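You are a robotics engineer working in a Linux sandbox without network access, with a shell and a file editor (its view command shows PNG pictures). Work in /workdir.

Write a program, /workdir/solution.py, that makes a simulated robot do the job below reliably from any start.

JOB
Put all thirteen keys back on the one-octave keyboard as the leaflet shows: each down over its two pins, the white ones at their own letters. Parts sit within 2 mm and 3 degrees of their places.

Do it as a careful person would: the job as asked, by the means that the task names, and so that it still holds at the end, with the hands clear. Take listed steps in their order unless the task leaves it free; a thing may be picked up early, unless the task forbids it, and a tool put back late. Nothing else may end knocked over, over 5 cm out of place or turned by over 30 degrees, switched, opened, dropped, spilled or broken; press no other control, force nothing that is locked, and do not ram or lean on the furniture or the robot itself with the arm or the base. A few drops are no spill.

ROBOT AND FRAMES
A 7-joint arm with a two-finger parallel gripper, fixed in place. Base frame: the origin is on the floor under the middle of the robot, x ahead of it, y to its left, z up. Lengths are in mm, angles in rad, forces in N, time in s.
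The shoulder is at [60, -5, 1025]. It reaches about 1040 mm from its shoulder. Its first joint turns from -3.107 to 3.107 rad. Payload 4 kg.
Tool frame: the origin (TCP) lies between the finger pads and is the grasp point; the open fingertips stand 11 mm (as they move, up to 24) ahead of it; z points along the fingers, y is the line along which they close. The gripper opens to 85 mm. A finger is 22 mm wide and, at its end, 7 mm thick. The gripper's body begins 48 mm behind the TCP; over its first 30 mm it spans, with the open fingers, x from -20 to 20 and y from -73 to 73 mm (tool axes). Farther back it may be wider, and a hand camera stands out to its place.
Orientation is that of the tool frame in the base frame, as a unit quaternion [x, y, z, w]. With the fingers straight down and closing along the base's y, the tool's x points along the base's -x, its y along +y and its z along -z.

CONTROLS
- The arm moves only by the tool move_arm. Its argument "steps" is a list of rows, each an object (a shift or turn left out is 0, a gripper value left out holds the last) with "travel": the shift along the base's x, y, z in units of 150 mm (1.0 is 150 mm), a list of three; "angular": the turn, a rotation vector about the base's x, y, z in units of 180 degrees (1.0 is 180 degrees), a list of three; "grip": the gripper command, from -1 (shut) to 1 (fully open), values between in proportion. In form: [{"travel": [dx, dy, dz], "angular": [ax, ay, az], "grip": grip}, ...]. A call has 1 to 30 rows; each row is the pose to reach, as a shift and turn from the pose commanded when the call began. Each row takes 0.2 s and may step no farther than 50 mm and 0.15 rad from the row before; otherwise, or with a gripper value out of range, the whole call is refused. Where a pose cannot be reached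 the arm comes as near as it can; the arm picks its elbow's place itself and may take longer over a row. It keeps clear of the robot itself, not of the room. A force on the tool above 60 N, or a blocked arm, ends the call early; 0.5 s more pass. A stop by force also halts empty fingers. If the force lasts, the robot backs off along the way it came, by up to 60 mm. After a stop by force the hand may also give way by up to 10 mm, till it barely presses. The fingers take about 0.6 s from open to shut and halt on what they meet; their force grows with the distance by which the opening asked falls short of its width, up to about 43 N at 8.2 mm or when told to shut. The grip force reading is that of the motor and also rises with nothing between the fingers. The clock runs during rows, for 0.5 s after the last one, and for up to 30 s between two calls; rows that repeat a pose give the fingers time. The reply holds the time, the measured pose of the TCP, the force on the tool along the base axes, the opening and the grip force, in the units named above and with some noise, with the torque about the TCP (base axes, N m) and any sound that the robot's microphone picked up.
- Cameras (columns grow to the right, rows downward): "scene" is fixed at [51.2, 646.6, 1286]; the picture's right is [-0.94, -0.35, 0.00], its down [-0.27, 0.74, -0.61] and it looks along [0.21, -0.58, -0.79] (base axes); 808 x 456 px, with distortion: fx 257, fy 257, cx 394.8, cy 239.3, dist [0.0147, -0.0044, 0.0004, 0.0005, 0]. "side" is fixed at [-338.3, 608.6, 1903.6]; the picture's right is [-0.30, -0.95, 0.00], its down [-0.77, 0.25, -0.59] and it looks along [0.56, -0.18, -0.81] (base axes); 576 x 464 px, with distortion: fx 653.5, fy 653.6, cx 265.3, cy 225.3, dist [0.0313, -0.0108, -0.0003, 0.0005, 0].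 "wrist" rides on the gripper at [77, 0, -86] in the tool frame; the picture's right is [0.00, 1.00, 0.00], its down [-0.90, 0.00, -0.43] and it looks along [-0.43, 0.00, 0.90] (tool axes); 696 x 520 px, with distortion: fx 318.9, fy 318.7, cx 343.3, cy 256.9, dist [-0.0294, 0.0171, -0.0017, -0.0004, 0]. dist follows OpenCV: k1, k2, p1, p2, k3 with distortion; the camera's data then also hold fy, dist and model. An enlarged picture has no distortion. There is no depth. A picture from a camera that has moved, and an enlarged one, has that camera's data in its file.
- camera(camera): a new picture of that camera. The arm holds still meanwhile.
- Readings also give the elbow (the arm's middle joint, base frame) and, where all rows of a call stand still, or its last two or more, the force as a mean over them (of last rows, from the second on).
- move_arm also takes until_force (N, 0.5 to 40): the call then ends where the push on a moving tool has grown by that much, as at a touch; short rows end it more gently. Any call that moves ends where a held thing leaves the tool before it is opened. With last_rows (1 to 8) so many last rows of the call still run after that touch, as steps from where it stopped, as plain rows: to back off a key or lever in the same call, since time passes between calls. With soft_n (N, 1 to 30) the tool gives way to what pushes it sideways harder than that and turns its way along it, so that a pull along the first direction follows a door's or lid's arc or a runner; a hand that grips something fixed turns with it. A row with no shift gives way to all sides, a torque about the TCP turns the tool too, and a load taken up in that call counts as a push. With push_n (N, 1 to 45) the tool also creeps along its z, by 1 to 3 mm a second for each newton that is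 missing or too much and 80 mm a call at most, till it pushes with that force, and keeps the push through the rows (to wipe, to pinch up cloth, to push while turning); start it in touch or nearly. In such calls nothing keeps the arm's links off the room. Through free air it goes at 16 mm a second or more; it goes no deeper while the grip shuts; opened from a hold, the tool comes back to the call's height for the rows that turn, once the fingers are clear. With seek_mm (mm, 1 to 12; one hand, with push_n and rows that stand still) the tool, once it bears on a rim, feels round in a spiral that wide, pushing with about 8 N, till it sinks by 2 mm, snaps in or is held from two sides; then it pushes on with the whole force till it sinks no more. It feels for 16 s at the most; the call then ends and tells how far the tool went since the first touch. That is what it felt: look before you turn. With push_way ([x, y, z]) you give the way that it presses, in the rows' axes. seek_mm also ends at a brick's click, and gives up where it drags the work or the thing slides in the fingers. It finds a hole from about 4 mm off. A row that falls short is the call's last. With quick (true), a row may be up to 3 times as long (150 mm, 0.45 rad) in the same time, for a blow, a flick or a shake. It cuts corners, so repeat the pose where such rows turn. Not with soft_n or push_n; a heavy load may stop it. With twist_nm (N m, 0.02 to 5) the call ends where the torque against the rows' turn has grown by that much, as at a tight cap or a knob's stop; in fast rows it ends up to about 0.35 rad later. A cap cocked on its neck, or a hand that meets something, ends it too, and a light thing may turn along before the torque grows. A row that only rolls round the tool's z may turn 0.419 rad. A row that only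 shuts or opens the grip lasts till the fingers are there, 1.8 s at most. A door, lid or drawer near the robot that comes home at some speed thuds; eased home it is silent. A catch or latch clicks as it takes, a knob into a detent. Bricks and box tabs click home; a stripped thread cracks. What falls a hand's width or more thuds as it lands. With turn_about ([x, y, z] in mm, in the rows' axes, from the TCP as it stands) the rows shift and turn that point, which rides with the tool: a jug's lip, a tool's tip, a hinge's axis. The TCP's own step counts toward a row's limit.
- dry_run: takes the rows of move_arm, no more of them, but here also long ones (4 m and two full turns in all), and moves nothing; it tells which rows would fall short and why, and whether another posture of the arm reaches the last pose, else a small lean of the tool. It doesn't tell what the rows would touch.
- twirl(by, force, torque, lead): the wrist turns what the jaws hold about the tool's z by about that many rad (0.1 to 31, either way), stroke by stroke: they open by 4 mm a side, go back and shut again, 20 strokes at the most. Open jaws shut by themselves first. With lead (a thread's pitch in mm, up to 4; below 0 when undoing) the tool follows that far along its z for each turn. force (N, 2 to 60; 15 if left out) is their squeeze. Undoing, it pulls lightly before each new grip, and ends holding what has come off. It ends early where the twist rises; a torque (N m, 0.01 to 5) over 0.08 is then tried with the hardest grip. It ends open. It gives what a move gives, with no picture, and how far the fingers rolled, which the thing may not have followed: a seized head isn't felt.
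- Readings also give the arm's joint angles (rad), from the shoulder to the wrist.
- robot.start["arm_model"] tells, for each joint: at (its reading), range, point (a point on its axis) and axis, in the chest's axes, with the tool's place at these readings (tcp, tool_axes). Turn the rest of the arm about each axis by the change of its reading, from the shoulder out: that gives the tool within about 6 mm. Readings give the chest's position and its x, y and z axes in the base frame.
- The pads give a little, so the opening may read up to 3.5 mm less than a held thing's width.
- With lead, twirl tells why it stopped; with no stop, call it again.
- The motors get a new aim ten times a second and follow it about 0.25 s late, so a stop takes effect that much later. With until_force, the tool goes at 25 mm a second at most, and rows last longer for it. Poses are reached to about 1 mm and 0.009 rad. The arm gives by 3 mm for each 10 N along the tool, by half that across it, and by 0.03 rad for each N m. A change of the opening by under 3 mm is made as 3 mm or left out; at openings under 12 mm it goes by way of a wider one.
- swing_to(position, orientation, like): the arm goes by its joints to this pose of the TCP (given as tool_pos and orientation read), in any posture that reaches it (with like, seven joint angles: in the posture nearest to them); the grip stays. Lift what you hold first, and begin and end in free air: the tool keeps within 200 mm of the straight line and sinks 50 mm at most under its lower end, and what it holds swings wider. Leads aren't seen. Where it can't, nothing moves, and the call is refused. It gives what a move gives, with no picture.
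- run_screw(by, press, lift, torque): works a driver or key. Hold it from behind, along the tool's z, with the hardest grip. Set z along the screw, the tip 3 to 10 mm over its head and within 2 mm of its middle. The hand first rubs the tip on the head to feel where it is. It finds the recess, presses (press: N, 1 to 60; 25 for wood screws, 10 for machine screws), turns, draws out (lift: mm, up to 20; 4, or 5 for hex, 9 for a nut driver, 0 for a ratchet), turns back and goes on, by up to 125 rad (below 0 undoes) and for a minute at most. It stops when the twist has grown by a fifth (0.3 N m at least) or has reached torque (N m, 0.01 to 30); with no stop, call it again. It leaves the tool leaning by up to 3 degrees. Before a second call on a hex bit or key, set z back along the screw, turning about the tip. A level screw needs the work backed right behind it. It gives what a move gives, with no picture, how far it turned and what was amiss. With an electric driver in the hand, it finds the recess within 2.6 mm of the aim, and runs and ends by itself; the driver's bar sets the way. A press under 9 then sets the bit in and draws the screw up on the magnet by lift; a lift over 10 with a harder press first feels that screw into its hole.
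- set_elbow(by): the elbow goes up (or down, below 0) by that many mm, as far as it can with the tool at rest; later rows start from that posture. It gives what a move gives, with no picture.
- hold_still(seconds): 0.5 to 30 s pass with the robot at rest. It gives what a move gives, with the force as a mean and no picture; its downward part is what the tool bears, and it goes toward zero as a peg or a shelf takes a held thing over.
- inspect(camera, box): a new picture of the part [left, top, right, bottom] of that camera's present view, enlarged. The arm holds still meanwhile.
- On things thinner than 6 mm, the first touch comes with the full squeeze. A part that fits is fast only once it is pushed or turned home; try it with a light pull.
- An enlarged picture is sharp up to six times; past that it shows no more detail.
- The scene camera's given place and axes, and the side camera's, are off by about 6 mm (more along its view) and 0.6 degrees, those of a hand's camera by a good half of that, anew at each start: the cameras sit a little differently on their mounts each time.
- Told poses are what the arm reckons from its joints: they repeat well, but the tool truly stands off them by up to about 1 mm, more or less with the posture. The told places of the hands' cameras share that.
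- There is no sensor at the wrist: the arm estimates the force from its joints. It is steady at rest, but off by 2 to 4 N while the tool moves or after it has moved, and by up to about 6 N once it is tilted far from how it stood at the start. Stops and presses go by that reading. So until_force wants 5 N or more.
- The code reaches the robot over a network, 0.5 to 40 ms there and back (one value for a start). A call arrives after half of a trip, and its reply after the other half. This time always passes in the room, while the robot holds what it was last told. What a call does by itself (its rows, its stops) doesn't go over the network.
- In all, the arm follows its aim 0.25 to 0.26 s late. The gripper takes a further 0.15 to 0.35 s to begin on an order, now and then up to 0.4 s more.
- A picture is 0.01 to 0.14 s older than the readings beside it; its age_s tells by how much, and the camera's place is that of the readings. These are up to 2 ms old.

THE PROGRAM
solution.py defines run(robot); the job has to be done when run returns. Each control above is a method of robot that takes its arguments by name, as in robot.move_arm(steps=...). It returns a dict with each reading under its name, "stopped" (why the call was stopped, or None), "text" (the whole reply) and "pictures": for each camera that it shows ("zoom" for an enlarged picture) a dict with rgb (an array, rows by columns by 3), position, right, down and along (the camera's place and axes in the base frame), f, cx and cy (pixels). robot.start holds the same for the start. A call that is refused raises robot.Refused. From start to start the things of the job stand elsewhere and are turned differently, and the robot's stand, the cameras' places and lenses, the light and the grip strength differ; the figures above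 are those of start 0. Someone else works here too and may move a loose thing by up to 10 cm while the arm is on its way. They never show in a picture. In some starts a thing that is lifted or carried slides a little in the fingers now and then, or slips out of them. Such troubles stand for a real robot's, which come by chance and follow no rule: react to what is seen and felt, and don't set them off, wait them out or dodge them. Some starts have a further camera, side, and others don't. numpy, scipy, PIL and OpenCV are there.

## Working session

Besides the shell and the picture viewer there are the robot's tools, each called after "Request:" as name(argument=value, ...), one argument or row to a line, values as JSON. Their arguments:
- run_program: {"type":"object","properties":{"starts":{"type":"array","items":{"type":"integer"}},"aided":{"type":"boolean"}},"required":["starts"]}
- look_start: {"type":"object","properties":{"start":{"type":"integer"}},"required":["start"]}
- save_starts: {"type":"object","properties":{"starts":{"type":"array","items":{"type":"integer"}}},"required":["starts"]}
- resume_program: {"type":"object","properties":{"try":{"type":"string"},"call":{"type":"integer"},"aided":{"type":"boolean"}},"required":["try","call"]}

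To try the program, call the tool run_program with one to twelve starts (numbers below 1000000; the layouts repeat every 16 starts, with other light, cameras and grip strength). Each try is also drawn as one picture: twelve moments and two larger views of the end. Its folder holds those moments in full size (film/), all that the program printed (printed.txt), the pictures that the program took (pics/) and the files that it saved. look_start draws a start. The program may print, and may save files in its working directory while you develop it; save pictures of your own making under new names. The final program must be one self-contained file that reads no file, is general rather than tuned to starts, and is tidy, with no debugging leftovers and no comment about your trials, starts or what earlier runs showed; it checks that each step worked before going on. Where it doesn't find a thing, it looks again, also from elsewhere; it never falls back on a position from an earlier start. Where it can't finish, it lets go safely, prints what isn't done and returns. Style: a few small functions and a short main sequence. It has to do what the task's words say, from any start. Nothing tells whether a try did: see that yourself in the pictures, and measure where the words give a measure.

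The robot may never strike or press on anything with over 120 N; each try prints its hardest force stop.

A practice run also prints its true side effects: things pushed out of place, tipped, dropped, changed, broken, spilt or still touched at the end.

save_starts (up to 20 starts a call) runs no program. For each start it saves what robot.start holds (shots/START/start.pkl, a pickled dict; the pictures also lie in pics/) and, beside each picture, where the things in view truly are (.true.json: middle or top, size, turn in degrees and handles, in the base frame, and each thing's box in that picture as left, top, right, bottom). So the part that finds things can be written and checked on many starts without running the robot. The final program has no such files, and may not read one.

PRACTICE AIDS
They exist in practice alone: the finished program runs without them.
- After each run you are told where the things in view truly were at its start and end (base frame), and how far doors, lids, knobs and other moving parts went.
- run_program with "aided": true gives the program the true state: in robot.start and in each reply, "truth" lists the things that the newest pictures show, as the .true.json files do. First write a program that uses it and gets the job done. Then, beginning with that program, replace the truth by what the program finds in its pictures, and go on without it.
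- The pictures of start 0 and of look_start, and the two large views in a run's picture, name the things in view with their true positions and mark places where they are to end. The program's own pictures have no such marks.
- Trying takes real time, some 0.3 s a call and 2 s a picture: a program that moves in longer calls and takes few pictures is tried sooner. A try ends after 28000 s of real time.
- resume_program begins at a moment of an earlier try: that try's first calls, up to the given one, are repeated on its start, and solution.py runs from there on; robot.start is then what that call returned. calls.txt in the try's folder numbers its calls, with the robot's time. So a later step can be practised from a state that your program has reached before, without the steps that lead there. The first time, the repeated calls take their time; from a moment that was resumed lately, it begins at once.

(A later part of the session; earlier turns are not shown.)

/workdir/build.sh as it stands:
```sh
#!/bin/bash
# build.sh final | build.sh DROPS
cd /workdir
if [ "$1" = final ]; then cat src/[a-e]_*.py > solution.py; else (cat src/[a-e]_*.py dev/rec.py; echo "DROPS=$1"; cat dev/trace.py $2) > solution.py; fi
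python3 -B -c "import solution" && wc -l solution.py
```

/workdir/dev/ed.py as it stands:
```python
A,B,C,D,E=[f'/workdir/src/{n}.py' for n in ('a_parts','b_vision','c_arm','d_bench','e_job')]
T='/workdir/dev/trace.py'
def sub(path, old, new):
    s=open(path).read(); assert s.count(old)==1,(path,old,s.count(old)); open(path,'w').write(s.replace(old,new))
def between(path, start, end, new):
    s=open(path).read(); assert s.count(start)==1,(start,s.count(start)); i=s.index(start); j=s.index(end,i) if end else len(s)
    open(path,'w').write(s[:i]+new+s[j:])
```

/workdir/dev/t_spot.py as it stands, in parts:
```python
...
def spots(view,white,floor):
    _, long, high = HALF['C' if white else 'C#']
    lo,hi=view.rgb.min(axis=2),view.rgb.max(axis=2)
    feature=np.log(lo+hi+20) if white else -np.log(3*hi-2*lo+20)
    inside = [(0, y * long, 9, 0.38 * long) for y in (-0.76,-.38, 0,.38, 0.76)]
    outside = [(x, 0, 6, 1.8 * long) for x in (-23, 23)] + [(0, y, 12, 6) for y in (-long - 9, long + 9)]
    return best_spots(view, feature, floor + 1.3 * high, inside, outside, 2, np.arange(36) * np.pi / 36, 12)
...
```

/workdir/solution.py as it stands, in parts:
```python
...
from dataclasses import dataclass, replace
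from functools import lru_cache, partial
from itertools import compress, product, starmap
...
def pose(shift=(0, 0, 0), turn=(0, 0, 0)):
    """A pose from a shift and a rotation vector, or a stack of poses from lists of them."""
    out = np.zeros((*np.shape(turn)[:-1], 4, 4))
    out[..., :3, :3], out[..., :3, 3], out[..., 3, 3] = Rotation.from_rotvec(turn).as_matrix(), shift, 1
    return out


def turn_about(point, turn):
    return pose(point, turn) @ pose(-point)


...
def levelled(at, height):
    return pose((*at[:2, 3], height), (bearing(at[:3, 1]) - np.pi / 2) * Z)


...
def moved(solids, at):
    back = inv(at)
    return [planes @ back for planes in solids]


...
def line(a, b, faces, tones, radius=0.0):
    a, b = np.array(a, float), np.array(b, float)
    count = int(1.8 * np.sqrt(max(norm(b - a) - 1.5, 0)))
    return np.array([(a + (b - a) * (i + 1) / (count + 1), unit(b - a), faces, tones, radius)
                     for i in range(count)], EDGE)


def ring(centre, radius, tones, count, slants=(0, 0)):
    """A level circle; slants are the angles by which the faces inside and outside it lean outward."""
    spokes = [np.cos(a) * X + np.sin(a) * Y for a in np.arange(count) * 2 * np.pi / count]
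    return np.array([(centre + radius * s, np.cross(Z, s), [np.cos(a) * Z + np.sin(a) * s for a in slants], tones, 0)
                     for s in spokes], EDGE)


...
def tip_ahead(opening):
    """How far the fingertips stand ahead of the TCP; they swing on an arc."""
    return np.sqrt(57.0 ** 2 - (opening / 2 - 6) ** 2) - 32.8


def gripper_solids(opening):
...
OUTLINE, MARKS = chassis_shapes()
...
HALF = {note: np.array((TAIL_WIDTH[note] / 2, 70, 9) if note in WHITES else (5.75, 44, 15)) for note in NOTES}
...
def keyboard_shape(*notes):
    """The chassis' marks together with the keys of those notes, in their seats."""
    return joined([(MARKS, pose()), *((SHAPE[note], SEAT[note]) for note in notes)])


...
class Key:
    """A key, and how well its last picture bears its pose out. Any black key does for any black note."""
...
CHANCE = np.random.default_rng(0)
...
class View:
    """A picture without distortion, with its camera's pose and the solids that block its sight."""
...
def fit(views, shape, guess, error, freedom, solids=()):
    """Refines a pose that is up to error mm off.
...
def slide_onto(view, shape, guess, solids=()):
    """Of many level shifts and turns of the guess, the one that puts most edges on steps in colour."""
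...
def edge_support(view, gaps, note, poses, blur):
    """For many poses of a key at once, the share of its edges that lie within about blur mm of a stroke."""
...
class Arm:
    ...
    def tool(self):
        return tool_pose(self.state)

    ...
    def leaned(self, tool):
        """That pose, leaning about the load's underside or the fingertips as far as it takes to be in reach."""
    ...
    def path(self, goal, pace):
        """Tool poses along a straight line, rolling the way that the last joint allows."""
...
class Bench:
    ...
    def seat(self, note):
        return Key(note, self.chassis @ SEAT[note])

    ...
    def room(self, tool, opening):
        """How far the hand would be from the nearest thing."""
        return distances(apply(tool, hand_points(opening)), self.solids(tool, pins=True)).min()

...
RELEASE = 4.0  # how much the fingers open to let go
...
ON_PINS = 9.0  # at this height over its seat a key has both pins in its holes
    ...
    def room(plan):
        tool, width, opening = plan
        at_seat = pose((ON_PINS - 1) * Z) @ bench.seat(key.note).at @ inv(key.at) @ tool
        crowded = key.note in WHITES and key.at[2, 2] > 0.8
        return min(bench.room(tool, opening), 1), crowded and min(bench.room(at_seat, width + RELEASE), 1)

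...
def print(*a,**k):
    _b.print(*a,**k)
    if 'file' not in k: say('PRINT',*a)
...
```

```bash
cd /workdir; cat src/c_arm.py src/d_bench.py
```

```text
# ---------------------------------------------------------------- moving

WIDE_OPEN = 85.0
FROM_ABOVE = pose(turn=np.pi * unit(X + Y))  # the tool over a key: closing across it, the camera over its tail


class Trouble(Exception):
    """A step did not work."""


class Missing(Trouble):
    """A key was not found in a search of the whole bench."""


def tool_pose(state):
    return pose(state["tool_pos"], Rotation.from_quat(state["orientation"]).as_rotvec())


def plumb(tool):
    return turn_about(tool[:3, 3], swing(tool[:3, 2], -Z)) @ tool


class Arm:
    def __init__(self, robot):
        self.robot = robot
        self.state = self.at_rest = robot.start
        model = robot.start["arm_model"]
        shoulder, elbow, wrist = np.array(model["point"])[[1, 3, 5]]
        self.shoulder = shoulder + robot.start["chest position"]
        self.span = norm(elbow - shoulder) + norm(wrist - elbow)
        self.wrist = -norm(model["tcp"] - wrist) * Z
        self.camera = View(robot.start["pictures"]["wrist"])
        self.camera.at = inv(self.tool) @ self.camera.at
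        self.aim, self.readings = self.tool, 1  # the commanded pose, averaged from so many readings
        self.load = None  # the key in the fingers, in the tool frame

    @property
    def tool(self):
        return tool_pose(self.state)

    @property
    def opening(self):
        return self.state["gripper_width"]

    @property
    def contorted(self):
        """Whether the elbow has swung far aside or the wrist is bent over backward."""
        joints = self.state["joint angles"]
        return abs(joints[2]) > 1.5 or joints[5] < 0

    @property
    def load_solids(self):
        return moved(self.load.solids, self.tool) if self.load else []

    def holding_at(self, at):
        """The tool pose that brings the held key to that pose."""
        return at @ inv(self.load.at)

    def outward(self, point):
        return unit((point - self.shoulder) * (1, 1, 0))

    def stretch(self, tool):
        return norm(apply(tool, self.wrist) - self.shoulder) / self.span

    def reaches(self, tool):
        return self.stretch(tool) < 0.98

    def at_ease(self, tool):
        """Whether the arm works well at that pose: a slanting tool has to point aside, at a middling stretch."""
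        if tool[2, 2] < -0.9:
            return self.reaches(tool)
        return -0.1 < tool[:3, 2] @ self.outward(tool[:3, 3]) < 0.58 and 0.43 < self.stretch(tool) < 0.88

    def leaned(self, tool):
        """That pose, leaning about the load's underside or the fingertips as far as it takes to be in reach."""
        foot = apply(tool, (self.load.points[:, 2].max() if self.load else tip_ahead(0)) * Z)
        for lean in np.arange(0, 0.7, 0.01):
            leaning = turn_about(foot, lean * np.cross(self.outward(foot), Z)) @ tool
            if self.reaches(leaning):
                break
        return leaning

    def twist(self, tool, near):
        """The last joint's angle at that pose if the tool were plumb and the elbow up, within half a turn of near."""
        return near + wrap(bearing(self.outward(tool[:3, 3]) @ plumb(tool)[:3, :3]) - near)

    def path(self, goal, pace):
        """Tool poses along a straight line, rolling the way that the last joint allows."""
        start = self.aim
        lean = swing(start[:3, 2], goal[:3, 2])
        roll = offset(pose(turn=lean) @ start, goal)[5]
        last_joint = self.twist(goal, self.twist(start, self.state["joint angles"][6]) - roll)
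        if abs(last_joint) > 3.3:
            roll += 2 * np.pi * np.sign(last_joint)
        shift = goal[:3, 3] - start[:3, 3]
        count = int(max(norm(shift) / pace, np.hypot(norm(lean), roll) / 0.14)) + 1
        return [pose(shift * t) @ turn_about(start[:3, 3], lean * t) @ start @ pose(turn=roll * t * Z)
                for t in np.arange(1, count + 1) / count]

    def move(self, goal, pace=35, **options):
        """Goes to a tool pose by rows of that length; false if the arm was stopped or fell short."""
        for _ in range(0, len(self.path(goal, pace)), 26):
            part = self.path(goal, pace)[:29]
            rows = [{"travel": ((at[:3, 3] - self.aim[:3, 3]) / 150).tolist(),
                     "angular": (self.aim[:3, :3] @ offset(self.aim, at)[3:] / np.pi).tolist()} for at in part]
            self.state = self.robot.move_arm(steps=rows + rows[-1:], **options)
            miss = offset(part[-1], self.tool)
            self.readings = min(self.readings + 1, 5) if norm(miss[:3]) < 1.8 and not self.state["stopped"] else 1
            self.aim = part[-1] @ pose(*np.split(miss / self.readings, 2))
            if self.load and self.opening < 6:
                raise Trouble("it slipped out of the fingers")
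            if self.state["stopped"] or norm(miss[:3]) > 5 or norm(miss[3:]) > 0.04:
                return False
        return True

    def swing_to(self, joints):
        start, model = self.robot.start, self.robot.start["arm_model"]
        at = tool_pose(start)
        for point, axis, turn in list(zip(model["point"], model["axis"], joints - model["at"]))[::-1]:
            at = turn_about(np.add(point, start["chest position"]), np.multiply(turn, axis)) @ at
        self.state = self.robot.swing_to(position=at[:3, 3].tolist(), like=joints.tolist(),
                                         orientation=Rotation.from_matrix(at[:3, :3]).as_quat().tolist())
        self.aim, self.readings = self.tool, 1

    def unwind(self):
        """Lifts the hand and swings the arm into a plain posture with the elbow up, in stages if need be."""
        turn = bearing(self.outward(self.aim[:3, 3])) - 0.15 * self.state["joint angles"][0]
        perch = apply(pose(self.shoulder, turn * Z), (500, 0, 100))
        self.move(self.leaned(pose(max(perch[2] - 120 - self.aim[2, 3], 0) * Z) @ self.aim))
        self.move(pose(perch - self.aim[:3, 3]) @ plumb(self.aim))
        plain, raised = np.array([(turn, 0.3, 0, 1.25, 0, 1.59, 0), (0, -0.4, 0, 0, 0, 0, 0)])
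        for count in (1, 6, 1, 4, 1):
            joints = np.array(self.state["joint angles"])
            with suppress(self.robot.Refused):
                for t in np.arange(1, count + 1) / count:
                    self.swing_to(joints + t * (plain - joints) + np.sin(np.pi * t) * raised)
                return

    def grip(self, opening):
        self.state = self.robot.move_arm(steps=[{"grip": min(2 * opening / WIDE_OPEN - 1, 1)}] * 3)

    def look(self, points=None):
        """A picture from the hand camera once the arm has settled, enlarged round the given points."""
        if self.state is not self.at_rest:
            self.state = self.at_rest = self.robot.hold_still(seconds=0.5)
        low, high = np.zeros(2), self.camera.size
        if points is not None:
            pixels = self.camera.pixels(apply(inv(self.tool), points)).clip(low, high)
            size = high * np.clip(((np.ptp(pixels, axis=0) + 40) / high).max(), 0.25, 1)
            low = ((pixels.min(axis=0) + pixels.max(axis=0) - size) / 2).clip(0, high - size)
            high = low + size
        reply = self.robot.inspect(camera="wrist", box=[int(v) for v in (*low, *high)])
        return View(reply["pictures"]["zoom"], self.tool @ self.camera.at, moved(gripper_solids(self.opening), self.tool))

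    def over(self, point, distance, heading=0.0, lean=0.24):
        """The tool pose that shows a point from above; at heading 0 the camera is on the tool's far side."""
        out = self.outward(point)
        tool = pose(turn=lean * np.cross(out, Z)) @ pose(turn=(bearing(out) + heading) * Z) @ pose(turn=np.pi * X)
        tool[:3, 3] = point - apply(tool @ self.camera.at, distance * unit(Z - 0.22 * Y))
        while not self.reaches(pose(10 * out) @ tool) and norm((tool[:3, 3] - self.shoulder)[:2]) > 400:
            tool[:3, 3] -= 10 * out
        return tool


# ---------------------------------------------------------------- knowing where things are

MAT_THICKNESS = 6.0
# Where to look for keys: right of and beyond the chassis, as seen from the robot, and the camera's heading.
STATIONS = ((270, -60, 0), (270, 90, 0), (-270, -60, 0), (-270, 90, 0), (-420, -90, 0.7), (-170, 0, -1.2),
            (0, -80, 0), (0, 60, 0), (170, 0, 1.2), (420, -90, -0.7))


class Bench:
    """The chassis, the notes seated in it and the loose keys, as last seen."""

    def __init__(self, arm):
        self.arm, self.chassis = arm, None
        self.seated, self.loose = [], []
        self.footprints = []  # points of the things that have lain on the mat
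        self.lost = None  # a key that has gone astray, as last known

    @property
    def mat(self):
        return self.chassis[2, 3]

    @property
    def keyboard(self):
        return Shape(MARKS.edges, keyboard_shape(*self.seated).solids)

    @property
    def to_do(self):
        return [note for note in WHITES + BLACKS if note not in self.seated]

    def off_keyboard(self, at):
        """How far a pose lies beside the chassis; below 0 over it."""
        return (abs(offset(self.chassis, at)[:2]) - (125, 92)).max()

    def seat(self, note):
        return Key(note, self.chassis @ SEAT[note])

    @property
    def table(self):
        return np.array([[0, 0, 1, MAT_THICKNESS + 2 - self.mat]])

    def solids(self, near, pins=False):
        solids = moved(self.keyboard.solids + PINS * pins, self.chassis) + [s for key in self.loose for s in key.solids]
        return [self.table] + [planes for planes in solids if distances(near[:3, 3], [planes]) < (180 if pins else 100)]

    def room(self, tool, opening):
        """How far the hand would be from the nearest thing."""
        return distances(apply(tool, hand_points(opening)), self.solids(tool, pins=True)).min()

    def lacking(self, notes):
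        """Those of the notes for which no key is seated or known."""
        spare, lacking = [SHAPE[key.note] for key in self.loose], []
        for note in (note for note in notes if note not in self.seated):
            if SHAPE[note] in spare:
                spare.remove(SHAPE[note])
            else:
                lacking.append(note)
        return lacking

    def travel(self, goal):
        """Goes up, across and down, so that the hand and its load pass over all that is known."""
        arm = self.arm
        points = np.r_[hand_points(20), arm.load.points] if arm.load else hand_points(20)
        tops = [key.points[:, 2].max() for key in [self.lost, *self.loose, *map(self.seat, self.seated)] if key]
        for attempt in range(3):
            path = arm.path(goal, 35)
            cruise = max([self.mat + 42, *tops]) + 15 - min((points @ at[2, :3]).min() for at in path)
            up, across, over = (pose(max(cruise - at[2, 3], 0) * Z) @ at for at in (arm.aim, path[len(path) // 2], goal))
            # From one slant to another the wrist stays clear of its limits by way of the vertical.
            slants = min(up[2, 2], goal[2, 2]) > -0.85 and up[:3, 2] @ goal[:3, 2] < 0.95
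            way = compress((up, plumb(across), over), (arm.aim[2, 3] < cruise - 4, slants, goal[2, 3] < cruise - 4))
            if all(arm.move(arm.leaned(at)) for at in [*way, goal]):
                return
            if attempt or arm.state["stopped"]:
                arm.unwind()
        raise Trouble("the arm was held up on its way")

    def sight_chassis(self, view, guess, tilt=0.003):
        rough, _ = fit([view], OUTLINE, slide_onto(view, OUTLINE, guess), 8, LEVEL)
        keyboard, hidden = self.keyboard, self.arm.load_solids
        return fit([view], keyboard, slide_onto(view, keyboard, rough, hidden), 3, (20, 20, 20, tilt, tilt, 0.1), hidden)

    def find_chassis(self, pictures):
        """Looks closely wherever the pictures suggest the chassis, and then all round the robot."""
        arm, known = self.arm, self.chassis is not None
        heights = [self.mat] if known else np.arange(600, 951, 30)
        spots = sorted((spot_chassis(View(picture), heights) for picture in pictures), key=lambda spot: -spot[0])
        leads = [self.chassis[:3, 3]] if known else []
        leads += [at[:3, 3] for contrast, at in spots if contrast > 0.38]
        leads += [apply(pose((*arm.shoulder[:2], 800), turn * Z), 520 * X) for turn in (0, 0.6, 1.2, 0.3, -0.6, -1.2)]
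        for lead in leads:
            (self.travel if known else arm.move)(arm.over(lead, 380))
            view = arm.look()
            _, guess = spot_chassis(view, heights)
            if not known:
                _, guess = spot_chassis(view, guess[2, 3] + np.arange(-20, 21, 10))
            at, score = self.sight_chassis(view, guess)
            if score > 0.6:
                self.chassis = levelled(at, self.mat if known else at[2, 3])
                return
        raise Trouble("the chassis is not to be seen")

    def chassis_in_place(self, view):
        """Checks the chassis in a close picture; if it has been moved, finds it again."""
        at, score = fit([view], self.keyboard, self.chassis, 3, (3, 3, 1, 0.003, 0.003, 0.02), self.arm.load_solids)
        if score > 0.6:
            self.chassis = levelled(at, self.mat)
        else:
            self.find_chassis(self.arm.robot.camera(camera="scene")["pictures"].values())
        return score > 0.6

    def calibrate(self):
        """Finds how the hand camera truly sits, from its own fingertips and the chassis seen from several sides."""
        arm, sightings, own_views = self.arm, [], []
        for distance, heading, lean in ((235, 1.5, 0.25), (250, 0, 0), (290, 0, 0.4), (250, -0.7, 0.1), (235, -1.5, 0.25)):
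            self.travel(arm.over(apply(self.chassis, 25 * Z), distance, heading, lean))
            view = arm.look()
            at, score = self.sight_chassis(view, self.chassis, tilt=0.1)
            if score > 0.65:
                sightings.append((arm.tool, inv(view.at) @ at))
            view.at, view.blinds = arm.camera.at, []
            own_views.append(view)
        tips, score = fit(own_views, FINGERTIPS, np.eye(4), 8, (8, 8, 8, 1e-4, 1e-4, 0.03))
        corners, pads = oblong(-90, 90, -60, 70, 30), [(8, 45, 6), (8, -45, 6)]

        def poses(x):
            return arm.camera.at @ pose(x[:3], x[3:6]), self.chassis @ pose(x[6:9], x[9] * Z)

        def misfit(x):
            mount, chassis = poses(x)
            gaps = [apply(tool @ mount @ seen, corners) - apply(chassis, corners) for tool, seen in sightings]
            squint = unit(apply(inv(mount), pads)) - unit(apply(inv(arm.camera.at) @ tips, pads))
            return np.r_[np.ravel(gaps), 650 * (score > 0.6) * squint.ravel()]

        result = least_squares(misfit, np.zeros(10))
        good = len(sightings) >= 4 and result.fun.std() < 1
        if good:
            arm.camera.at, self.chassis = poses(result.x)
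        return good

    def measure(self, views, guess, error, freedom=TUMBLED):
        """Fits a loose key to pictures, marking a fit down that lies inside another thing."""
        solids = self.solids(guess.at)
        key = fit_key(views, guess, error, freedom, solids)
        key.score -= 0.1 * max(-3 - distances(key.points, solids).min(), 0)
        key.score -= 0.2 * max(-distances(apply(key.at, SPINE[key.note]), solids).min(), 0)
        return key

    def recognise(self, view, guesses):
        """The best fit to the picture from these rough guesses."""
        solids = self.solids(guesses[0].at)
        slid = [Key(guess.note, slide_onto(view, SHAPE[guess.note], guess.at, solids)) for guess in guesses]
        return best(self.measure([view], guess, 4) for guess in slid)

    def laid_flat(self, view, guess):
        """The best fit to the picture of a key that lies flat on the mat or on the table."""
        heights = self.mat + HALF[guess.note][2] - np.array([0, MAT_THICKNESS])
        return best(self.measure([view], Key(guess.note, levelled(guess.at, height)), 4, FLAT) for height in heights)

    def add(self, key):
        self.loose.append(key)
        if abs(key.at[2, 1]) < 0.035 and abs(key.at[2, 3] - HALF[key.note][2] - self.mat) < 3:
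            self.footprints.extend(key.points)

    def places(self, note, attitude):
        """Many chance ways for a key in that attitude to rest on the mat, clear of other things."""
        points = np.array([*apply(self.chassis, OUTLINE.edges["at"]), *self.footprints])
        area = [solid([*(points - 200 * Z), *(points + 200 * Z)])]
        spots = CHANCE.uniform(points.min(axis=0), points.max(axis=0), (12000, 3))
        spots[:, 2] = self.mat + 10
        things = [*moved(MARKS.solids, self.chassis), *(planes for key in self.loose for planes in key.solids)]
        room = np.minimum(distances(spots, things), -distances(spots, area)).clip(max=20)
        spots[:, 2] = self.mat - Key(note, attitude).points[:, 2].min()
        return [Key(note, pose(spot, CHANCE.uniform(-np.pi, np.pi) * Z) @ attitude) for spot in spots[room.argsort()[-1500:]]]

    def upright(self, spot, notes):
        """The ways in which keys for these notes might lie upright along a spot on the mat."""
        return [Key(note, levelled(spot, self.mat + HALF[note][2]) @ pose(turn=turn * Z)) for note in notes for turn in (0, np.pi)]

    def scan(self, view, colour):
        """Adds the lacking keys of one colour that lie upright beside the keyboard, confirmed by enlarged pictures."""
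        def kinds():
            return self.lacking(colour)[:None if colour is WHITES else 1]

        def wanted(at):
            unclaimed = all(distances(at[:3, 3], key.solids) > 4 for key in self.loose)
            return kinds() and unclaimed and self.off_keyboard(at) > 0 and unit(view.at[:3, 3] - at[:3, 3])[2] > 0.7

        spots = filter(wanted, spot_keys(view, colour[0], self.mat + 14))
        rough = [self.recognise(view, self.upright(spot, kinds()[:1] + kinds()[1:][-1:])) for spot in spots]
        for key in ranked(rough)[:6]:
            if key.score > 0.35 and wanted(key.at):
                key = self.recognise(self.arm.look(key.points), self.upright(key.at, kinds()))
                if key.score > 0.8:
                    self.add(key)

    def stations(self):
        """Level poses that between them cover the bench, each with the heading of the camera for it."""
        ahead = pose(self.chassis[:3, 3], (bearing(self.arm.outward(self.chassis[:3, 3])) - np.pi / 2) * Z)
        return [(ahead @ pose((x, y, 0)), heading) for x, y, heading in STATIONS]

    def survey(self, notes, stations):
        """Looks down from one station after another until there are keys for these notes."""
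        for spot, heading in stations:
            if self.lacking(notes):
                with suppress(Trouble):
                    self.travel(self.arm.over(spot[:3, 3], 360, heading))
                    view = self.arm.look()
                    for colour in (WHITES, BLACKS):
                        self.scan(view, colour)

    def make_out(self, views, guess, spread):
        """The best fit of a key round a guess, however it lies, to the edges that nothing known accounts for."""
        known = joined([(keyboard_shape(*self.seated), self.chassis), (OUTLINE, self.chassis),
                        *((SHAPE[key.note], key.at) for key in self.loose)])
        note, maps, solids = guess.note, [strange_edges(view, known) for view in views], [self.table, *known.solids]

        def merit(poses, blur):
            free = distances(apply_each(poses, SPINE[note]), solids).min(axis=1) > 1
            return free * np.sqrt(np.prod([edge_support(*pair, note, poses, blur) for pair in zip(views, maps)], axis=0))

        def measure(start, error):
            key = self.measure(views, start, error)
            key.score -= 2 * max(0.45 - merit(key.at[None], 1)[0], 0)
            return key

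        poses = sift(scattered(note, levelled(guess.at, self.mat), spread, solids), merit)
        return hunt(measure, [Key(note, at) for at in (*poses, guess.at)])

    def look_round(self, guess, spread):
        """Looks from both sides for a key that lies so near to a guess."""
        spot, views = levelled(guess.at, self.mat), []
        for x in (-85, 85):
            self.travel(spot @ pose((x, -10, 175)) @ FROM_ABOVE)
            views.append(self.arm.look(apply(spot, oblong(-1, 1, -1, 1, 0.3) * (spread + HALF[guess.note][1]))))
        return self.make_out(views, guess, spread)

    def rummage(self, notes, spots):
        """Searches round one spot after another for lacking keys of one kind; returns those that stay doubtful."""
        doubtful = []
        for spot in spots:
            if self.lacking(notes):
                with suppress(Trouble):
                    key = self.look_round(Key(notes[0], spot), 130)
                    if key.score > 0.25:
                        key = self.look_round(key, 25)
                    (self.add if key.score > 0.58 else doubtful.append)(key)
        return doubtful

    def find(self, note):
        """A loose key for that note, the nearest to the keyboard; searches while one of its kind is lacking."""
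        kind = [note] if note in WHITES else BLACKS
        last_seen = [levelled(self.lost.at, self.mat)] if self.lost else []
        if self.lost and self.lost.score > 0.6 and self.lost not in self.loose:
            self.add(self.lost)
        self.survey(NOTES, [(spot, 0) for spot in last_seen])
        doubtful = self.rummage(kind, [*last_seen, self.chassis])
        self.survey(kind, self.stations())
        doubtful += self.rummage(kind, [spot for spot, _ in self.stations()])
        if self.lacking(kind) and doubtful and best(doubtful).score > 0.4:
            self.add(best(doubtful))
        keys = [key for key in self.loose if SHAPE[key.note] is SHAPE[note]]
        if not keys:
            raise Missing("no key for it is to be seen")
        return min(keys, key=lambda key: self.off_keyboard(key.at) + 500 * key.at[2, 2])
```

```bash
cd /workdir; cat src/e_job.py; ./build.sh final; python3 -m pyflakes solution.py 2>&1 | head; awk '{ if (length($0)>120) c++ } END {print c}' solution.py
```

```text
# ---------------------------------------------------------------- handling a key

RELEASE = 4.0  # how much the fingers open to let go
HOLD = {note: 16 if note in WHITES else 0 for note in NOTES}  # where along its length a key is best held
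ON_PINS = 9.0  # at this height over its seat a key has both pins in its holes


def quarter_turn(up):
    """The roll about a key's length that brings its top round to the face nearest that direction."""
    return np.pi / 2 * np.round(np.arctan2(up[0], up[2]) / (np.pi / 2))


def grasp(key, roll, along, depth, slanted=False):
    """The tool pose that holds a key from the face at that roll, and the key's width there."""
    y, face = HOLD[key.note] + along, pose(turn=roll * Y)
    width, _, height = 2 * HALF[key.note] @ abs(face[:3, :3])
    if key.note in WHITES and y < -9:  # by its wide head
        width, _, height = 2 * HALF["high C"] @ abs(face[:3, :3])
        face[0, 3] = HEAD_X[key.note] - TAIL_X[key.note]
    tips = pose((0, y, height / 2 - min(depth, height - 2.5)))
    if slanted:
        tips = tips @ pose(7.8 * Z, -np.pi / 4 * X) @ pose(turn=np.pi * Z)
    return key.at @ face @ tips @ pose(tip_ahead(width) * Z) @ FROM_ABOVE, width


def slanted_grasp(key):
    """A key that is not upright is taken at a slant and stood on its head, and then taken at a slant from its top."""
    return grasp(key, 0 if key.stands else quarter_turn(key.at[2, :3]), 0, 20, slanted=True)


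def plan_grasp(bench, key, attempt):
    """The tool pose, the key's width and the opening for a grasp that there is room for, here and at the seat."""
    arm, roll = bench.arm, quarter_turn(key.at[2, :3])
    depths = (11, 6.5, 5) if key.note in WHITES else (15, 8, 5)
    head, _, tail = SPINE[key.note][:, 1] - HOLD[key.note]
    alongs = np.roll((0, 8, -8, -20, head, HALF[key.note][1] / 2, tail, 16), -attempt)
    grasps = [] if key.stands else [grasp(key, roll, along, depth) for depth, along in product(depths, alongs)]
    slanted, width = slanted_grasp(key)
    if key.stands or roll and arm.at_ease(slanted) and abs(slanted[2, 1]) < 0.15 and key.at[2, 3] < bench.mat + 18:
        grasps.insert(0, (slanted, width))

    def room(plan):
        tool, width, opening = plan
        at_seat = pose((ON_PINS - 1) * Z) @ bench.seat(key.note).at @ inv(key.at) @ tool
        crowded = key.note in WHITES and key.at[2, 2] > 0.8
        return min(bench.room(tool, opening), 1), crowded and min(bench.room(at_seat, width + RELEASE), 1)

    plans = [(arm.leaned(tool), width, width + gap) for (tool, width), gap in product(grasps, (14, 6)) if tool[2, 2] < -0.5]
    if not plans:
        raise Trouble("it cannot be taken from above")
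    return max(plans, key=room)


def approach(bench, key, attempt):
    """Hovers over a key until a close picture confirms what it is and how it lies."""
    arm = bench.arm
    for _ in range(3):
        bench.travel(plan_grasp(bench, key, attempt)[0] @ pose(-50 * Z))
        notes = WHITES if key.note in WHITES and key.at[2, 2] > 0.8 else [key.note]
        seen = bench.recognise(arm.look(key.points), [Key(note, key.at) for note in notes])
        unmoved = best(bench.measure([key.view, seen.view], guess, 4) for guess in (key, seen))
        flat = ranked(bench.laid_flat(seen.view, guess) for guess in (key, seen) if guess.at[2, 2] > 0.8)
        seen = best([*flat, unmoved, seen], margin=0.12)
        if seen.score < 0.45:
            raise Trouble("it is no longer where it was seen")
        if seen.note != key.note:
            bench.loose = [other for other in bench.loose if other.note != seen.note] + [seen]
            raise Trouble(f"the key taken for it is the {seen.note}")
        key, change = seen, abs(seen.points - key.points).max()
        if change < 5:
            break
    return key


def nudge(bench, key):
    """Pushes a key lengthways with the shut fingers, until one end stands out from what lies beside it."""
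    arm, long, level = bench.arm, HALF[key.note][1], levelled(key.at, bench.mat + 4 + tip_ahead(0))

    def push(by, way, x):
        stops = (x, -long - 15, 0), (x, by - long - 11, 0), (0, by + 0.8 * long, 0)
        pushed = replace(key, at=pose(way * by * level[:3, 1]) @ key.at)
        return pushed, *(level @ pose(np.multiply(stop, way)) @ FROM_ABOVE for stop in stops)

    def merit(plan):
        pushed, start, goal, free_end = plan
        shoves = distances(pushed.points, bench.solids(pushed.at)).min() < -1.5
        return min(bench.room(start, 0), 1.5), bench.room(goal, 0) > 0, not shoves, bench.room(free_end, 45) > 3

    pushed, start, goal, _ = max(starmap(push, product(range(20, 101, 10), (1, -1), (0, 4, -4, 8, -8))), key=merit)
    bench.travel(pose(45 * Z) @ start)
    arm.grip(0)
    if arm.move(arm.leaned(start), 4, until_force=10) and arm.move(arm.leaned(goal), 4, until_force=10):
        bench.lost = pushed
        bench.loose = [other for other in bench.loose if distances(pushed.points, other.solids).min() > 0]


def pick_up(bench, key, attempt):
    arm = bench.arm
    bench.loose.remove(key)
    bench.lost = Key(key.note, key.at)
    bench.lost = key = approach(bench, key, attempt)
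    tool, width, opening = plan_grasp(bench, key, attempt)
    insist = attempt % 3 == 2
    if bench.room(tool, opening) < 0.5 < bench.off_keyboard(key.at) and not (key.stands or insist):
        nudge(bench, key)
        raise Trouble("it lay too close to something to be gripped")
    arm.grip(opening)
    arrived = arm.move(tool @ pose(-28 * Z)) and arm.move(tool, 3, until_force=10)
    if not arrived and offset(tool, arm.tool)[2] < (-15 if insist else -3):
        raise Trouble("the fingers met something on the way down")
    arm.grip(0)
    # The pads centre the key and bring two of its faces in line with them.
    at = inv(arm.tool) @ key.at
    across = max((*at[:3, :3].T, *-at[:3, :3].T), key=lambda axis: axis[1])
    at = turn_about(20 * Z, swing(across, Y)) @ at
    held = Key(key.note, arm.tool @ pose((offset(tool, key.at)[1] - at[1, 3]) * Y) @ at)
    if abs(arm.opening - width) > 3 or fit_key([arm.look(held.points)], held, 4, between_pads(at)).score < 0.35:
        raise Trouble("the fingers did not close on it as planned")
    arm.load, bench.lost = held.seen_from(arm.tool), None


def between_pads(at):
    """The freedom of a key at that pose in the tool frame: it may slide on the pads and turn between them."""
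    across = abs(at[1, :3]) > 0.7
    return np.r_[np.where(across, 0.4, 6), np.where(across, 0.1, 0.004)]


def check_load(arm):
    """Measures how the key sits in the fingers, where it may have slid."""
    note, tool, at = arm.load.note, arm.tool, arm.load.at
    view = arm.look(apply(tool, arm.load.points))
    slides = [pose((shift, 0, 0)) @ turn_about(20 * Z, turn * Y) for shift, turn in product((0, -12, 12), (0, -0.25, 0.25))]
    key = best([fit_key([view], Key(note, tool @ slide @ at), 6, between_pads(at)) for slide in slides], margin=0.08)
    if key.score > 0.35:
        arm.load = key.seen_from(tool)
    return key.score > 0.35


def let_go(arm):
    arm.load = None
    arm.grip(arm.opening + RELEASE)
    arm.move(arm.leaned(arm.aim @ pose(-45 * Z)), 10)
    arm.grip(WIDE_OPEN)


def set_down(bench):
    """Puts the held key on a free place of the mat, a step nearer to lying upright."""
    arm, note = bench.arm, bench.arm.load.note
    roll, slanted = quarter_turn(-arm.load.at[2, :3]), arm.load.at[2, 1] < -0.55

    def merit(key):
        tools = [arm.holding_at(key.at), slanted_grasp(key)[0]][:2 if roll else 1]
        if not all(map(arm.at_ease, tools)):
            return -100
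        room = distances(key.points, bench.solids(key.at, pins=True)[1:]).min()
        return min(room, 25, *(bench.room(pose(10 * Z) @ tool, 45) for tool in tools)) + min(room, 40) / 10

    key = max(bench.places(note, pose(turn=np.pi / 2 * X if roll and slanted else -roll * Y)), key=merit)
    bench.travel(arm.holding_at(pose(35 * Z) @ key.at))
    check_load(arm)
    arm.move(arm.leaned(arm.holding_at(pose(-0.5 * Z) @ key.at)), 2.5, until_force=8)
    key = Key(note, arm.tool @ arm.load.at)
    let_go(arm)
    key.view = arm.look(key.points)
    bench.loose.append(key)


def lower_onto_pins(bench, note):
    arm = bench.arm
    clear_of_neighbour = 0.4 * X * (note in WHITES)
    for aside in (0 * X, 0 * X, 0.8 * X, -0.8 * X, 1.2 * Y, -1.2 * Y):
        # Held here, both ends of the key stand out against the keyboard.
        bench.travel(arm.holding_at(bench.seat(note).at @ pose((0, 14, 42))))
        if not bench.chassis_in_place(arm.look()):
            continue
        if not check_load(arm):
            raise Trouble("it cannot be made out in the fingers")
        home = arm.leaned(arm.holding_at(bench.seat(note).at @ pose(clear_of_neighbour + aside)))
        free = [h for h in np.arange(0.5, ON_PINS - 0.5, 0.5) if bench.room(pose(h * Z) @ home, arm.opening + RELEASE / 2) > 0.3]
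        if not free:
            raise Trouble("it has to be gripped anew")
        with suppress(Trouble):  # a key that slips out here may still land on its pins
            if arm.move(pose(22 * Z) @ home, 5, until_force=10):
                arm.move(pose(free[0] * Z) @ home, 2, until_force=10)
        if arm.tool[2, 3] - home[2, 3] < ON_PINS or arm.opening < 6:
            bench.lost = bench.seat(note)
            return let_go(arm)
    raise Trouble("it does not go onto its pins")


def press_home(bench, note):
    """Presses a key down; true if its top is then felt at the right height."""
    arm = bench.arm
    spots = [grasp(bench.seat(note), 0, along, 0)[0] for along in (-8, -56)]
    tool = max(spots, key=lambda spot: min(bench.room(pose(3 * Z) @ spot, 0), 2))
    bench.travel(pose(35 * Z) @ tool)
    arm.grip(0)
    arm.move(arm.leaned(pose(-8 * Z) @ tool), 2, until_force=8)
    height = arm.tool[2, 3] - tool[2, 3]
    arm.move(arm.leaned(pose(45 * Z) @ tool))
    arm.grip(WIDE_OPEN)
    return abs(height) < 1.5


def look_at_seat(bench, note):
    """Whether a key is seen over its seat, and whether all the way down."""
    seat = bench.seat(note)
    others = moved(MARKS.solids, bench.chassis) + [s for one in bench.seated if one != note for s in bench.seat(one).solids]
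    key = fit_key([bench.arm.look(seat.points)], seat, 2.5, (0.2, 0.2, 3, 0.03, 0.01, 0.005), others)
    there = key.score > 0.45
    return there, there and abs(key.points - seat.points).max() < 1.8


def is_seated(bench, note):
    """Looks at a note's seat from aside, and presses its key if that stands high."""
    for _ in range(3):
        bench.travel(bench.chassis @ pose((-65 * np.sign(TAIL_X[note]), -10, 140)) @ FROM_ABOVE)
        if bench.chassis_in_place(bench.arm.look()):
            there, down = look_at_seat(bench, note)
            return down or there and press_home(bench, note)
    raise Trouble("the keyboard cannot be made out")


def free_the_hand(bench):
    """Sets down what is held, or notes where it fell, and backs away with open fingers."""
    arm = bench.arm
    if arm.load and arm.opening > 6:
        with suppress(Trouble):
            return set_down(bench)
    if arm.load:
        bench.lost, arm.load = Key(arm.load.note, arm.tool @ arm.load.at), None
        if arm.opening > 6:
            arm.move(pose((bench.mat - arm.tool[2, 3]) * Z) @ arm.aim, 3, until_force=8)
    let_go(arm)


# ---------------------------------------------------------------- the job

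def fit_one(bench, note, attempt):
    """Takes a key for that note a step on: nearer to upright, or into its seat."""
    arm = bench.arm
    if arm.contorted:
        arm.unwind()
    pick_up(bench, bench.find(note), attempt)
    if arm.load.at[2, 2] > -0.85:
        return set_down(bench)
    lower_onto_pins(bench, note)
    if not is_seated(bench, note):
        raise Trouble("it did not come down in its seat")
    bench.seated.append(note)
    bench.lost = None


def put_back(bench, note):
    """Works on one note until its key is seen in its seat."""
    setbacks = 0
    for _ in range(16):
        if note in bench.seated:
            return
        try:
            fit_one(bench, note, attempt=setbacks)
        except Trouble as trouble:
            print(f"{note}: {trouble}")
            setbacks += 1
            free_the_hand(bench)
            if isinstance(trouble, Missing) or setbacks > 7:
                return


def get_bearings(bench):
    bench.arm.unwind()
    for _ in range(3):
        bench.find_chassis(bench.arm.robot.start["pictures"].values())
        if bench.calibrate():
            return bench.survey(NOTES, bench.stations())
    raise Trouble("the pictures of the chassis do not agree")


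def look_it_over(bench):
    """Checks that each key is still in its seat, and takes the hand away."""
    bench.seated = [note for note in NOTES if note in bench.seated and is_seated(bench, note)]
    bench.travel(bench.arm.over(bench.chassis[:3, 3], 300))


def run(robot):
    bench = Bench(Arm(robot))
    try:
        get_bearings(bench)
        for _ in range(2):
            for note in 2 * WHITES + BLACKS:
                put_back(bench, note)
            look_it_over(bench)
            if not bench.to_do:
                break
    except (Trouble, robot.Refused) as trouble:
        print(f"Stopped: {trouble}")
        free_the_hand(bench)
    print(f"Not done: {', '.join(bench.to_do)}" if bench.to_do else "All thirteen keys are in their seats.")
1282 solution.py
python3.13: No module named pyflakes
16
```

```bash
cd /workdir; cat > /tmp/unused.py <<'E'
import ast,re,collections
src=open('solution.py').read(); t=ast.parse(src)
loads=collections.Counter()
for n in ast.walk(t):
    if isinstance(n,ast.Name) and isinstance(n.ctx,ast.Load): loads[n.id]+=1
    if isinstance(n,ast.Attribute) and isinstance(n.ctx,ast.Load): loads[n.attr]+=1
for n in ast.walk(t):
    if isinstance(n,(ast.FunctionDef,ast.ClassDef)) and not loads[n.name]: print('def',n.name)
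    if isinstance(n,(ast.Import,ast.ImportFrom)):
        for a in n.names:
            if not loads[a.asname or a.name]: print('imp',a.name)
    if isinstance(n,ast.Attribute) and isinstance(n.ctx,ast.Store) and not loads[n.attr]: print('attr',n.attr)
for f in ast.walk(t):
    if isinstance(f,ast.FunctionDef):
        l={n.id for n in ast.walk(f) if isinstance(n,ast.Name) and isinstance(n.ctx,ast.Load)}
        s={n.id for n in ast.walk(f) if isinstance(n,ast.Name) and isinstance(n.ctx,ast.Store)}|{a.arg for a in f.args.args}
        u=s-l-{'_','self'}
        if u: print(f.name,u)
for n in t.body:
    if isinstance(n,ast.Assign):
        for x in ast.walk(n.targets[0]):
            if isinstance(x,ast.Name) and not loads[x.id]: print('glob',x.id)
E
python3 /tmp/unused.py; grep -n '.\{121,\}' src/*.py
```

```text
imp partial
def run
def __init__
def __init__
def __init__
src/a_parts.py:144:                           ring(foot, 1.96, dull, 8, (np.pi / 2, np.pi)), ring(shoulder, 1.96, dull, 8, (1.2, np.pi / 2)),
src/a_parts.py:201:        edges += [line(*(np.array(ends) * (1, side, 1) + (0.55, -0.1, -0.5))[::side], (-Z, -Z), (-1, 0)) for ends in corners]
src/a_parts.py:224:    fingers = [(x, side * (opening / 2 + out), tip_ahead(opening) - back) for x, out, back in (*pads, *ribs) for side in (1, -1)]
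src/b_vision.py:248:    facing = (np.inner(eyes[:, 0], edges["faces"]) > (edges["faces"] * edges["at"][:, None]).sum(axis=2) + 20).any(axis=2)
src/b_vision.py:271:            varied = poses @ pose(steps[:, :3], steps[:, 3:]) @ pose(turn=np.outer(CHANCE.random(count) < 0.2, np.pi * Z))
src/c_arm.py:155:        return View(reply["pictures"]["zoom"], self.tool @ self.camera.at, moved(gripper_solids(self.opening), self.tool))
src/d_bench.py:69:            up, across, over = (pose(max(cruise - at[2, 3], 0) * Z) @ at for at in (arm.aim, path[len(path) // 2], goal))
src/d_bench.py:82:        return fit([view], keyboard, slide_onto(view, keyboard, rough, hidden), 3, (20, 20, 20, tilt, tilt, 0.1), hidden)
src/d_bench.py:116:        for distance, heading, lean in ((235, 1.5, 0.25), (250, 0, 0), (290, 0, 0.4), (250, -0.7, 0.1), (235, -1.5, 0.25)):
src/d_bench.py:175:        return [Key(note, pose(spot, CHANCE.uniform(-np.pi, np.pi) * Z) @ attitude) for spot in spots[room.argsort()[-1500:]]]
src/d_bench.py:179:        return [Key(note, levelled(spot, self.mat + HALF[note][2]) @ pose(turn=turn * Z)) for note in notes for turn in (0, np.pi)]
src/d_bench.py:221:            return free * np.sqrt(np.prod([edge_support(*pair, note, poses, blur) for pair in zip(views, maps)], axis=0))
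src/e_job.py:50:    plans = [(arm.leaned(tool), width, width + gap) for (tool, width), gap in product(grasps, (14, 6)) if tool[2, 2] < -0.5]
src/e_job.py:134:    slides = [pose((shift, 0, 0)) @ turn_about(20 * Z, turn * Y) for shift, turn in product((0, -12, 12), (0, -0.25, 0.25))]
src/e_job.py:181:        free = [h for h in np.arange(0.5, ON_PINS - 0.5, 0.5) if bench.room(pose(h * Z) @ home, arm.opening + RELEASE / 2) > 0.3]
src/e_job.py:210:    others = moved(MARKS.solids, bench.chassis) + [s for one in bench.seated if one != note for s in bench.seat(one).solids]
```

```bash
cd /workdir; mkdir -p old/v7; cp src/*.py old/v7/; cat > /tmp/e.py <<'EOF'
exec(open('/workdir/dev/ed.py').read())
sub(A,"from functools import lru_cache, partial","from functools import lru_cache")
sub(A,"""                           ring(foot, 1.96, dull, 8, (np.pi / 2, np.pi)), ring(shoulder, 1.96, dull, 8, (1.2, np.pi / 2)),
""","""                           ring(foot, 1.96, dull, 8, (np.pi / 2, np.pi)),
                           ring(shoulder, 1.96, dull, 8, (1.2, np.pi / 2)),
""")
sub(A,"""        edges += [line(*(np.array(ends) * (1, side, 1) + (0.55, -0.1, -0.5))[::side], (-Z, -Z), (-1, 0)) for ends in corners]
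""","""        for ends in np.multiply(corners, (1, side, 1)) + (0.55, -0.1, -0.5):
            edges.append(line(*ends[::side], (-Z, -Z), (-1, 0)))
""")
sub(A,"""    fingers = [(x, side * (opening / 2 + out), tip_ahead(opening) - back) for x, out, back in (*pads, *ribs) for side in (1, -1)]
""","""    fingers = [(x, side * (opening / 2 + out), tip_ahead(opening) - back)
               for x, out, back in (*pads, *ribs) for side in (1, -1)]
""")
sub(B,"""    facing = (np.inner(eyes[:, 0], edges["faces"]) > (edges["faces"] * edges["at"][:, None]).sum(axis=2) + 20).any(axis=2)
""","""    heights = np.inner(eyes[:, 0], edges["faces"]) - (edges["faces"] * edges["at"][:, None]).sum(axis=2)
    facing = (heights > 20).any(axis=2)
""")
sub(B,"""            varied = poses @ pose(steps[:, :3], steps[:, 3:]) @ pose(turn=np.outer(CHANCE.random(count) < 0.2, np.pi * Z))
""","""            half_turns = pose(turn=np.outer(CHANCE.random(count) < 0.2, np.pi * Z))
            varied = poses @ pose(steps[:, :3], steps[:, 3:]) @ half_turns
""")
sub(C,"""        reply = self.robot.inspect(camera="wrist", box=[int(v) for v in (*low, *high)])
        return View(reply["pictures"]["zoom"], self.tool @ self.camera.at, moved(gripper_solids(self.opening), self.tool))
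""","""        picture = self.robot.inspect(camera="wrist", box=[int(v) for v in (*low, *high)])["pictures"]["zoom"]
        return View(picture, self.tool @ self.camera.at, moved(gripper_solids(self.opening), self.tool))
""")
sub(D,"""            up, across, over = (pose(max(cruise - at[2, 3], 0) * Z) @ at for at in (arm.aim, path[len(path) // 2], goal))
""","""            halfway = path[len(path) // 2]
            up, across, over = (pose(max(cruise - at[2, 3], 0) * Z) @ at for at in (arm.aim, halfway, goal))
""")
sub(D,"""        return fit([view], keyboard, slide_onto(view, keyboard, rough, hidden), 3, (20, 20, 20, tilt, tilt, 0.1), hidden)
""","""        closer = slide_onto(view, keyboard, rough, hidden)
        return fit([view], keyboard, closer, 3, (20, 20, 20, tilt, tilt, 0.1), hidden)
""")
sub(D,"""        for distance, heading, lean in ((235, 1.5, 0.25), (250, 0, 0), (290, 0, 0.4), (250, -0.7, 0.1), (235, -1.5, 0.25)):
""","""        for distance, heading, lean in VIEWPOINTS:
""")
sub(D,"""            (0, -80, 0), (0, 60, 0), (170, 0, 1.2), (420, -90, -0.7))
""","""            (0, -80, 0), (0, 60, 0), (170, 0, 1.2), (420, -90, -0.7))
# From where to look at the chassis to calibrate the hand camera: distance, heading and lean.
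VIEWPOINTS = ((235, 1.5, 0.25), (250, 0, 0), (290, 0, 0.4), (250, -0.7, 0.1), (235, -1.5, 0.25))
""")
sub(D,"""        return [Key(note, pose(spot, CHANCE.uniform(-np.pi, np.pi) * Z) @ attitude) for spot in spots[room.argsort()[-1500:]]]
""","""        roomiest = spots[room.argsort()[-1500:]]
        return [Key(note, pose(spot, CHANCE.uniform(-np.pi, np.pi) * Z) @ attitude) for spot in roomiest]
""")
sub(D,"""        return [Key(note, levelled(spot, self.mat + HALF[note][2]) @ pose(turn=turn * Z)) for note in notes for turn in (0, np.pi)]
""","""        return [Key(note, levelled(spot, self.mat + HALF[note][2]) @ pose(turn=turn * Z))
                for note in notes for turn in (0, np.pi)]
""")
sub(D,"""            return free * np.sqrt(np.prod([edge_support(*pair, note, poses, blur) for pair in zip(views, maps)], axis=0))
""","""            support = [edge_support(view, gaps, note, poses, blur) for view, gaps in zip(views, maps)]
            return free * np.sqrt(np.prod(support, axis=0))
""")
sub(E,"""    plans = [(arm.leaned(tool), width, width + gap) for (tool, width), gap in product(grasps, (14, 6)) if tool[2, 2] < -0.5]
""","""    plans = [(arm.leaned(tool), width, width + gap) for tool, width in grasps if tool[2, 2] < -0.5 for gap in (14, 6)]
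""")
sub(E,"""    slides = [pose((shift, 0, 0)) @ turn_about(20 * Z, turn * Y) for shift, turn in product((0, -12, 12), (0, -0.25, 0.25))]
""","""    slides = [pose(shift * X) @ turn_about(20 * Z, turn * Y) for shift in (0, -12, 12) for turn in (0, -0.25, 0.25)]
""")
sub(E,"""        free = [h for h in np.arange(0.5, ON_PINS - 0.5, 0.5) if bench.room(pose(h * Z) @ home, arm.opening + RELEASE / 2) > 0.3]
""","""        free = [height for height in np.arange(0.5, ON_PINS - 0.5, 0.5)
                if bench.room(pose(height * Z) @ home, arm.opening + RELEASE / 2) > 0.3]
""")
sub(E,"""    others = moved(MARKS.solids, bench.chassis) + [s for one in bench.seated if one != note for s in bench.seat(one).solids]
""","""    others = moved(keyboard_shape(*(one for one in bench.seated if one != note)).solids, bench.chassis)
""")
EOF
python3 /tmp/e.py && ./build.sh final && grep -c '.\{121,\}' solution.py; python3 /tmp/unused.py; grep -n -i -E "open\(|pickle|truth|debug|start [0-9]|trial" solution.py; md5sum solution.py
```

```text
1295 solution.py
0
def run
def __init__
def __init__
def __init__
88eca7ef30894074ee501d307118367e  solution.py
```

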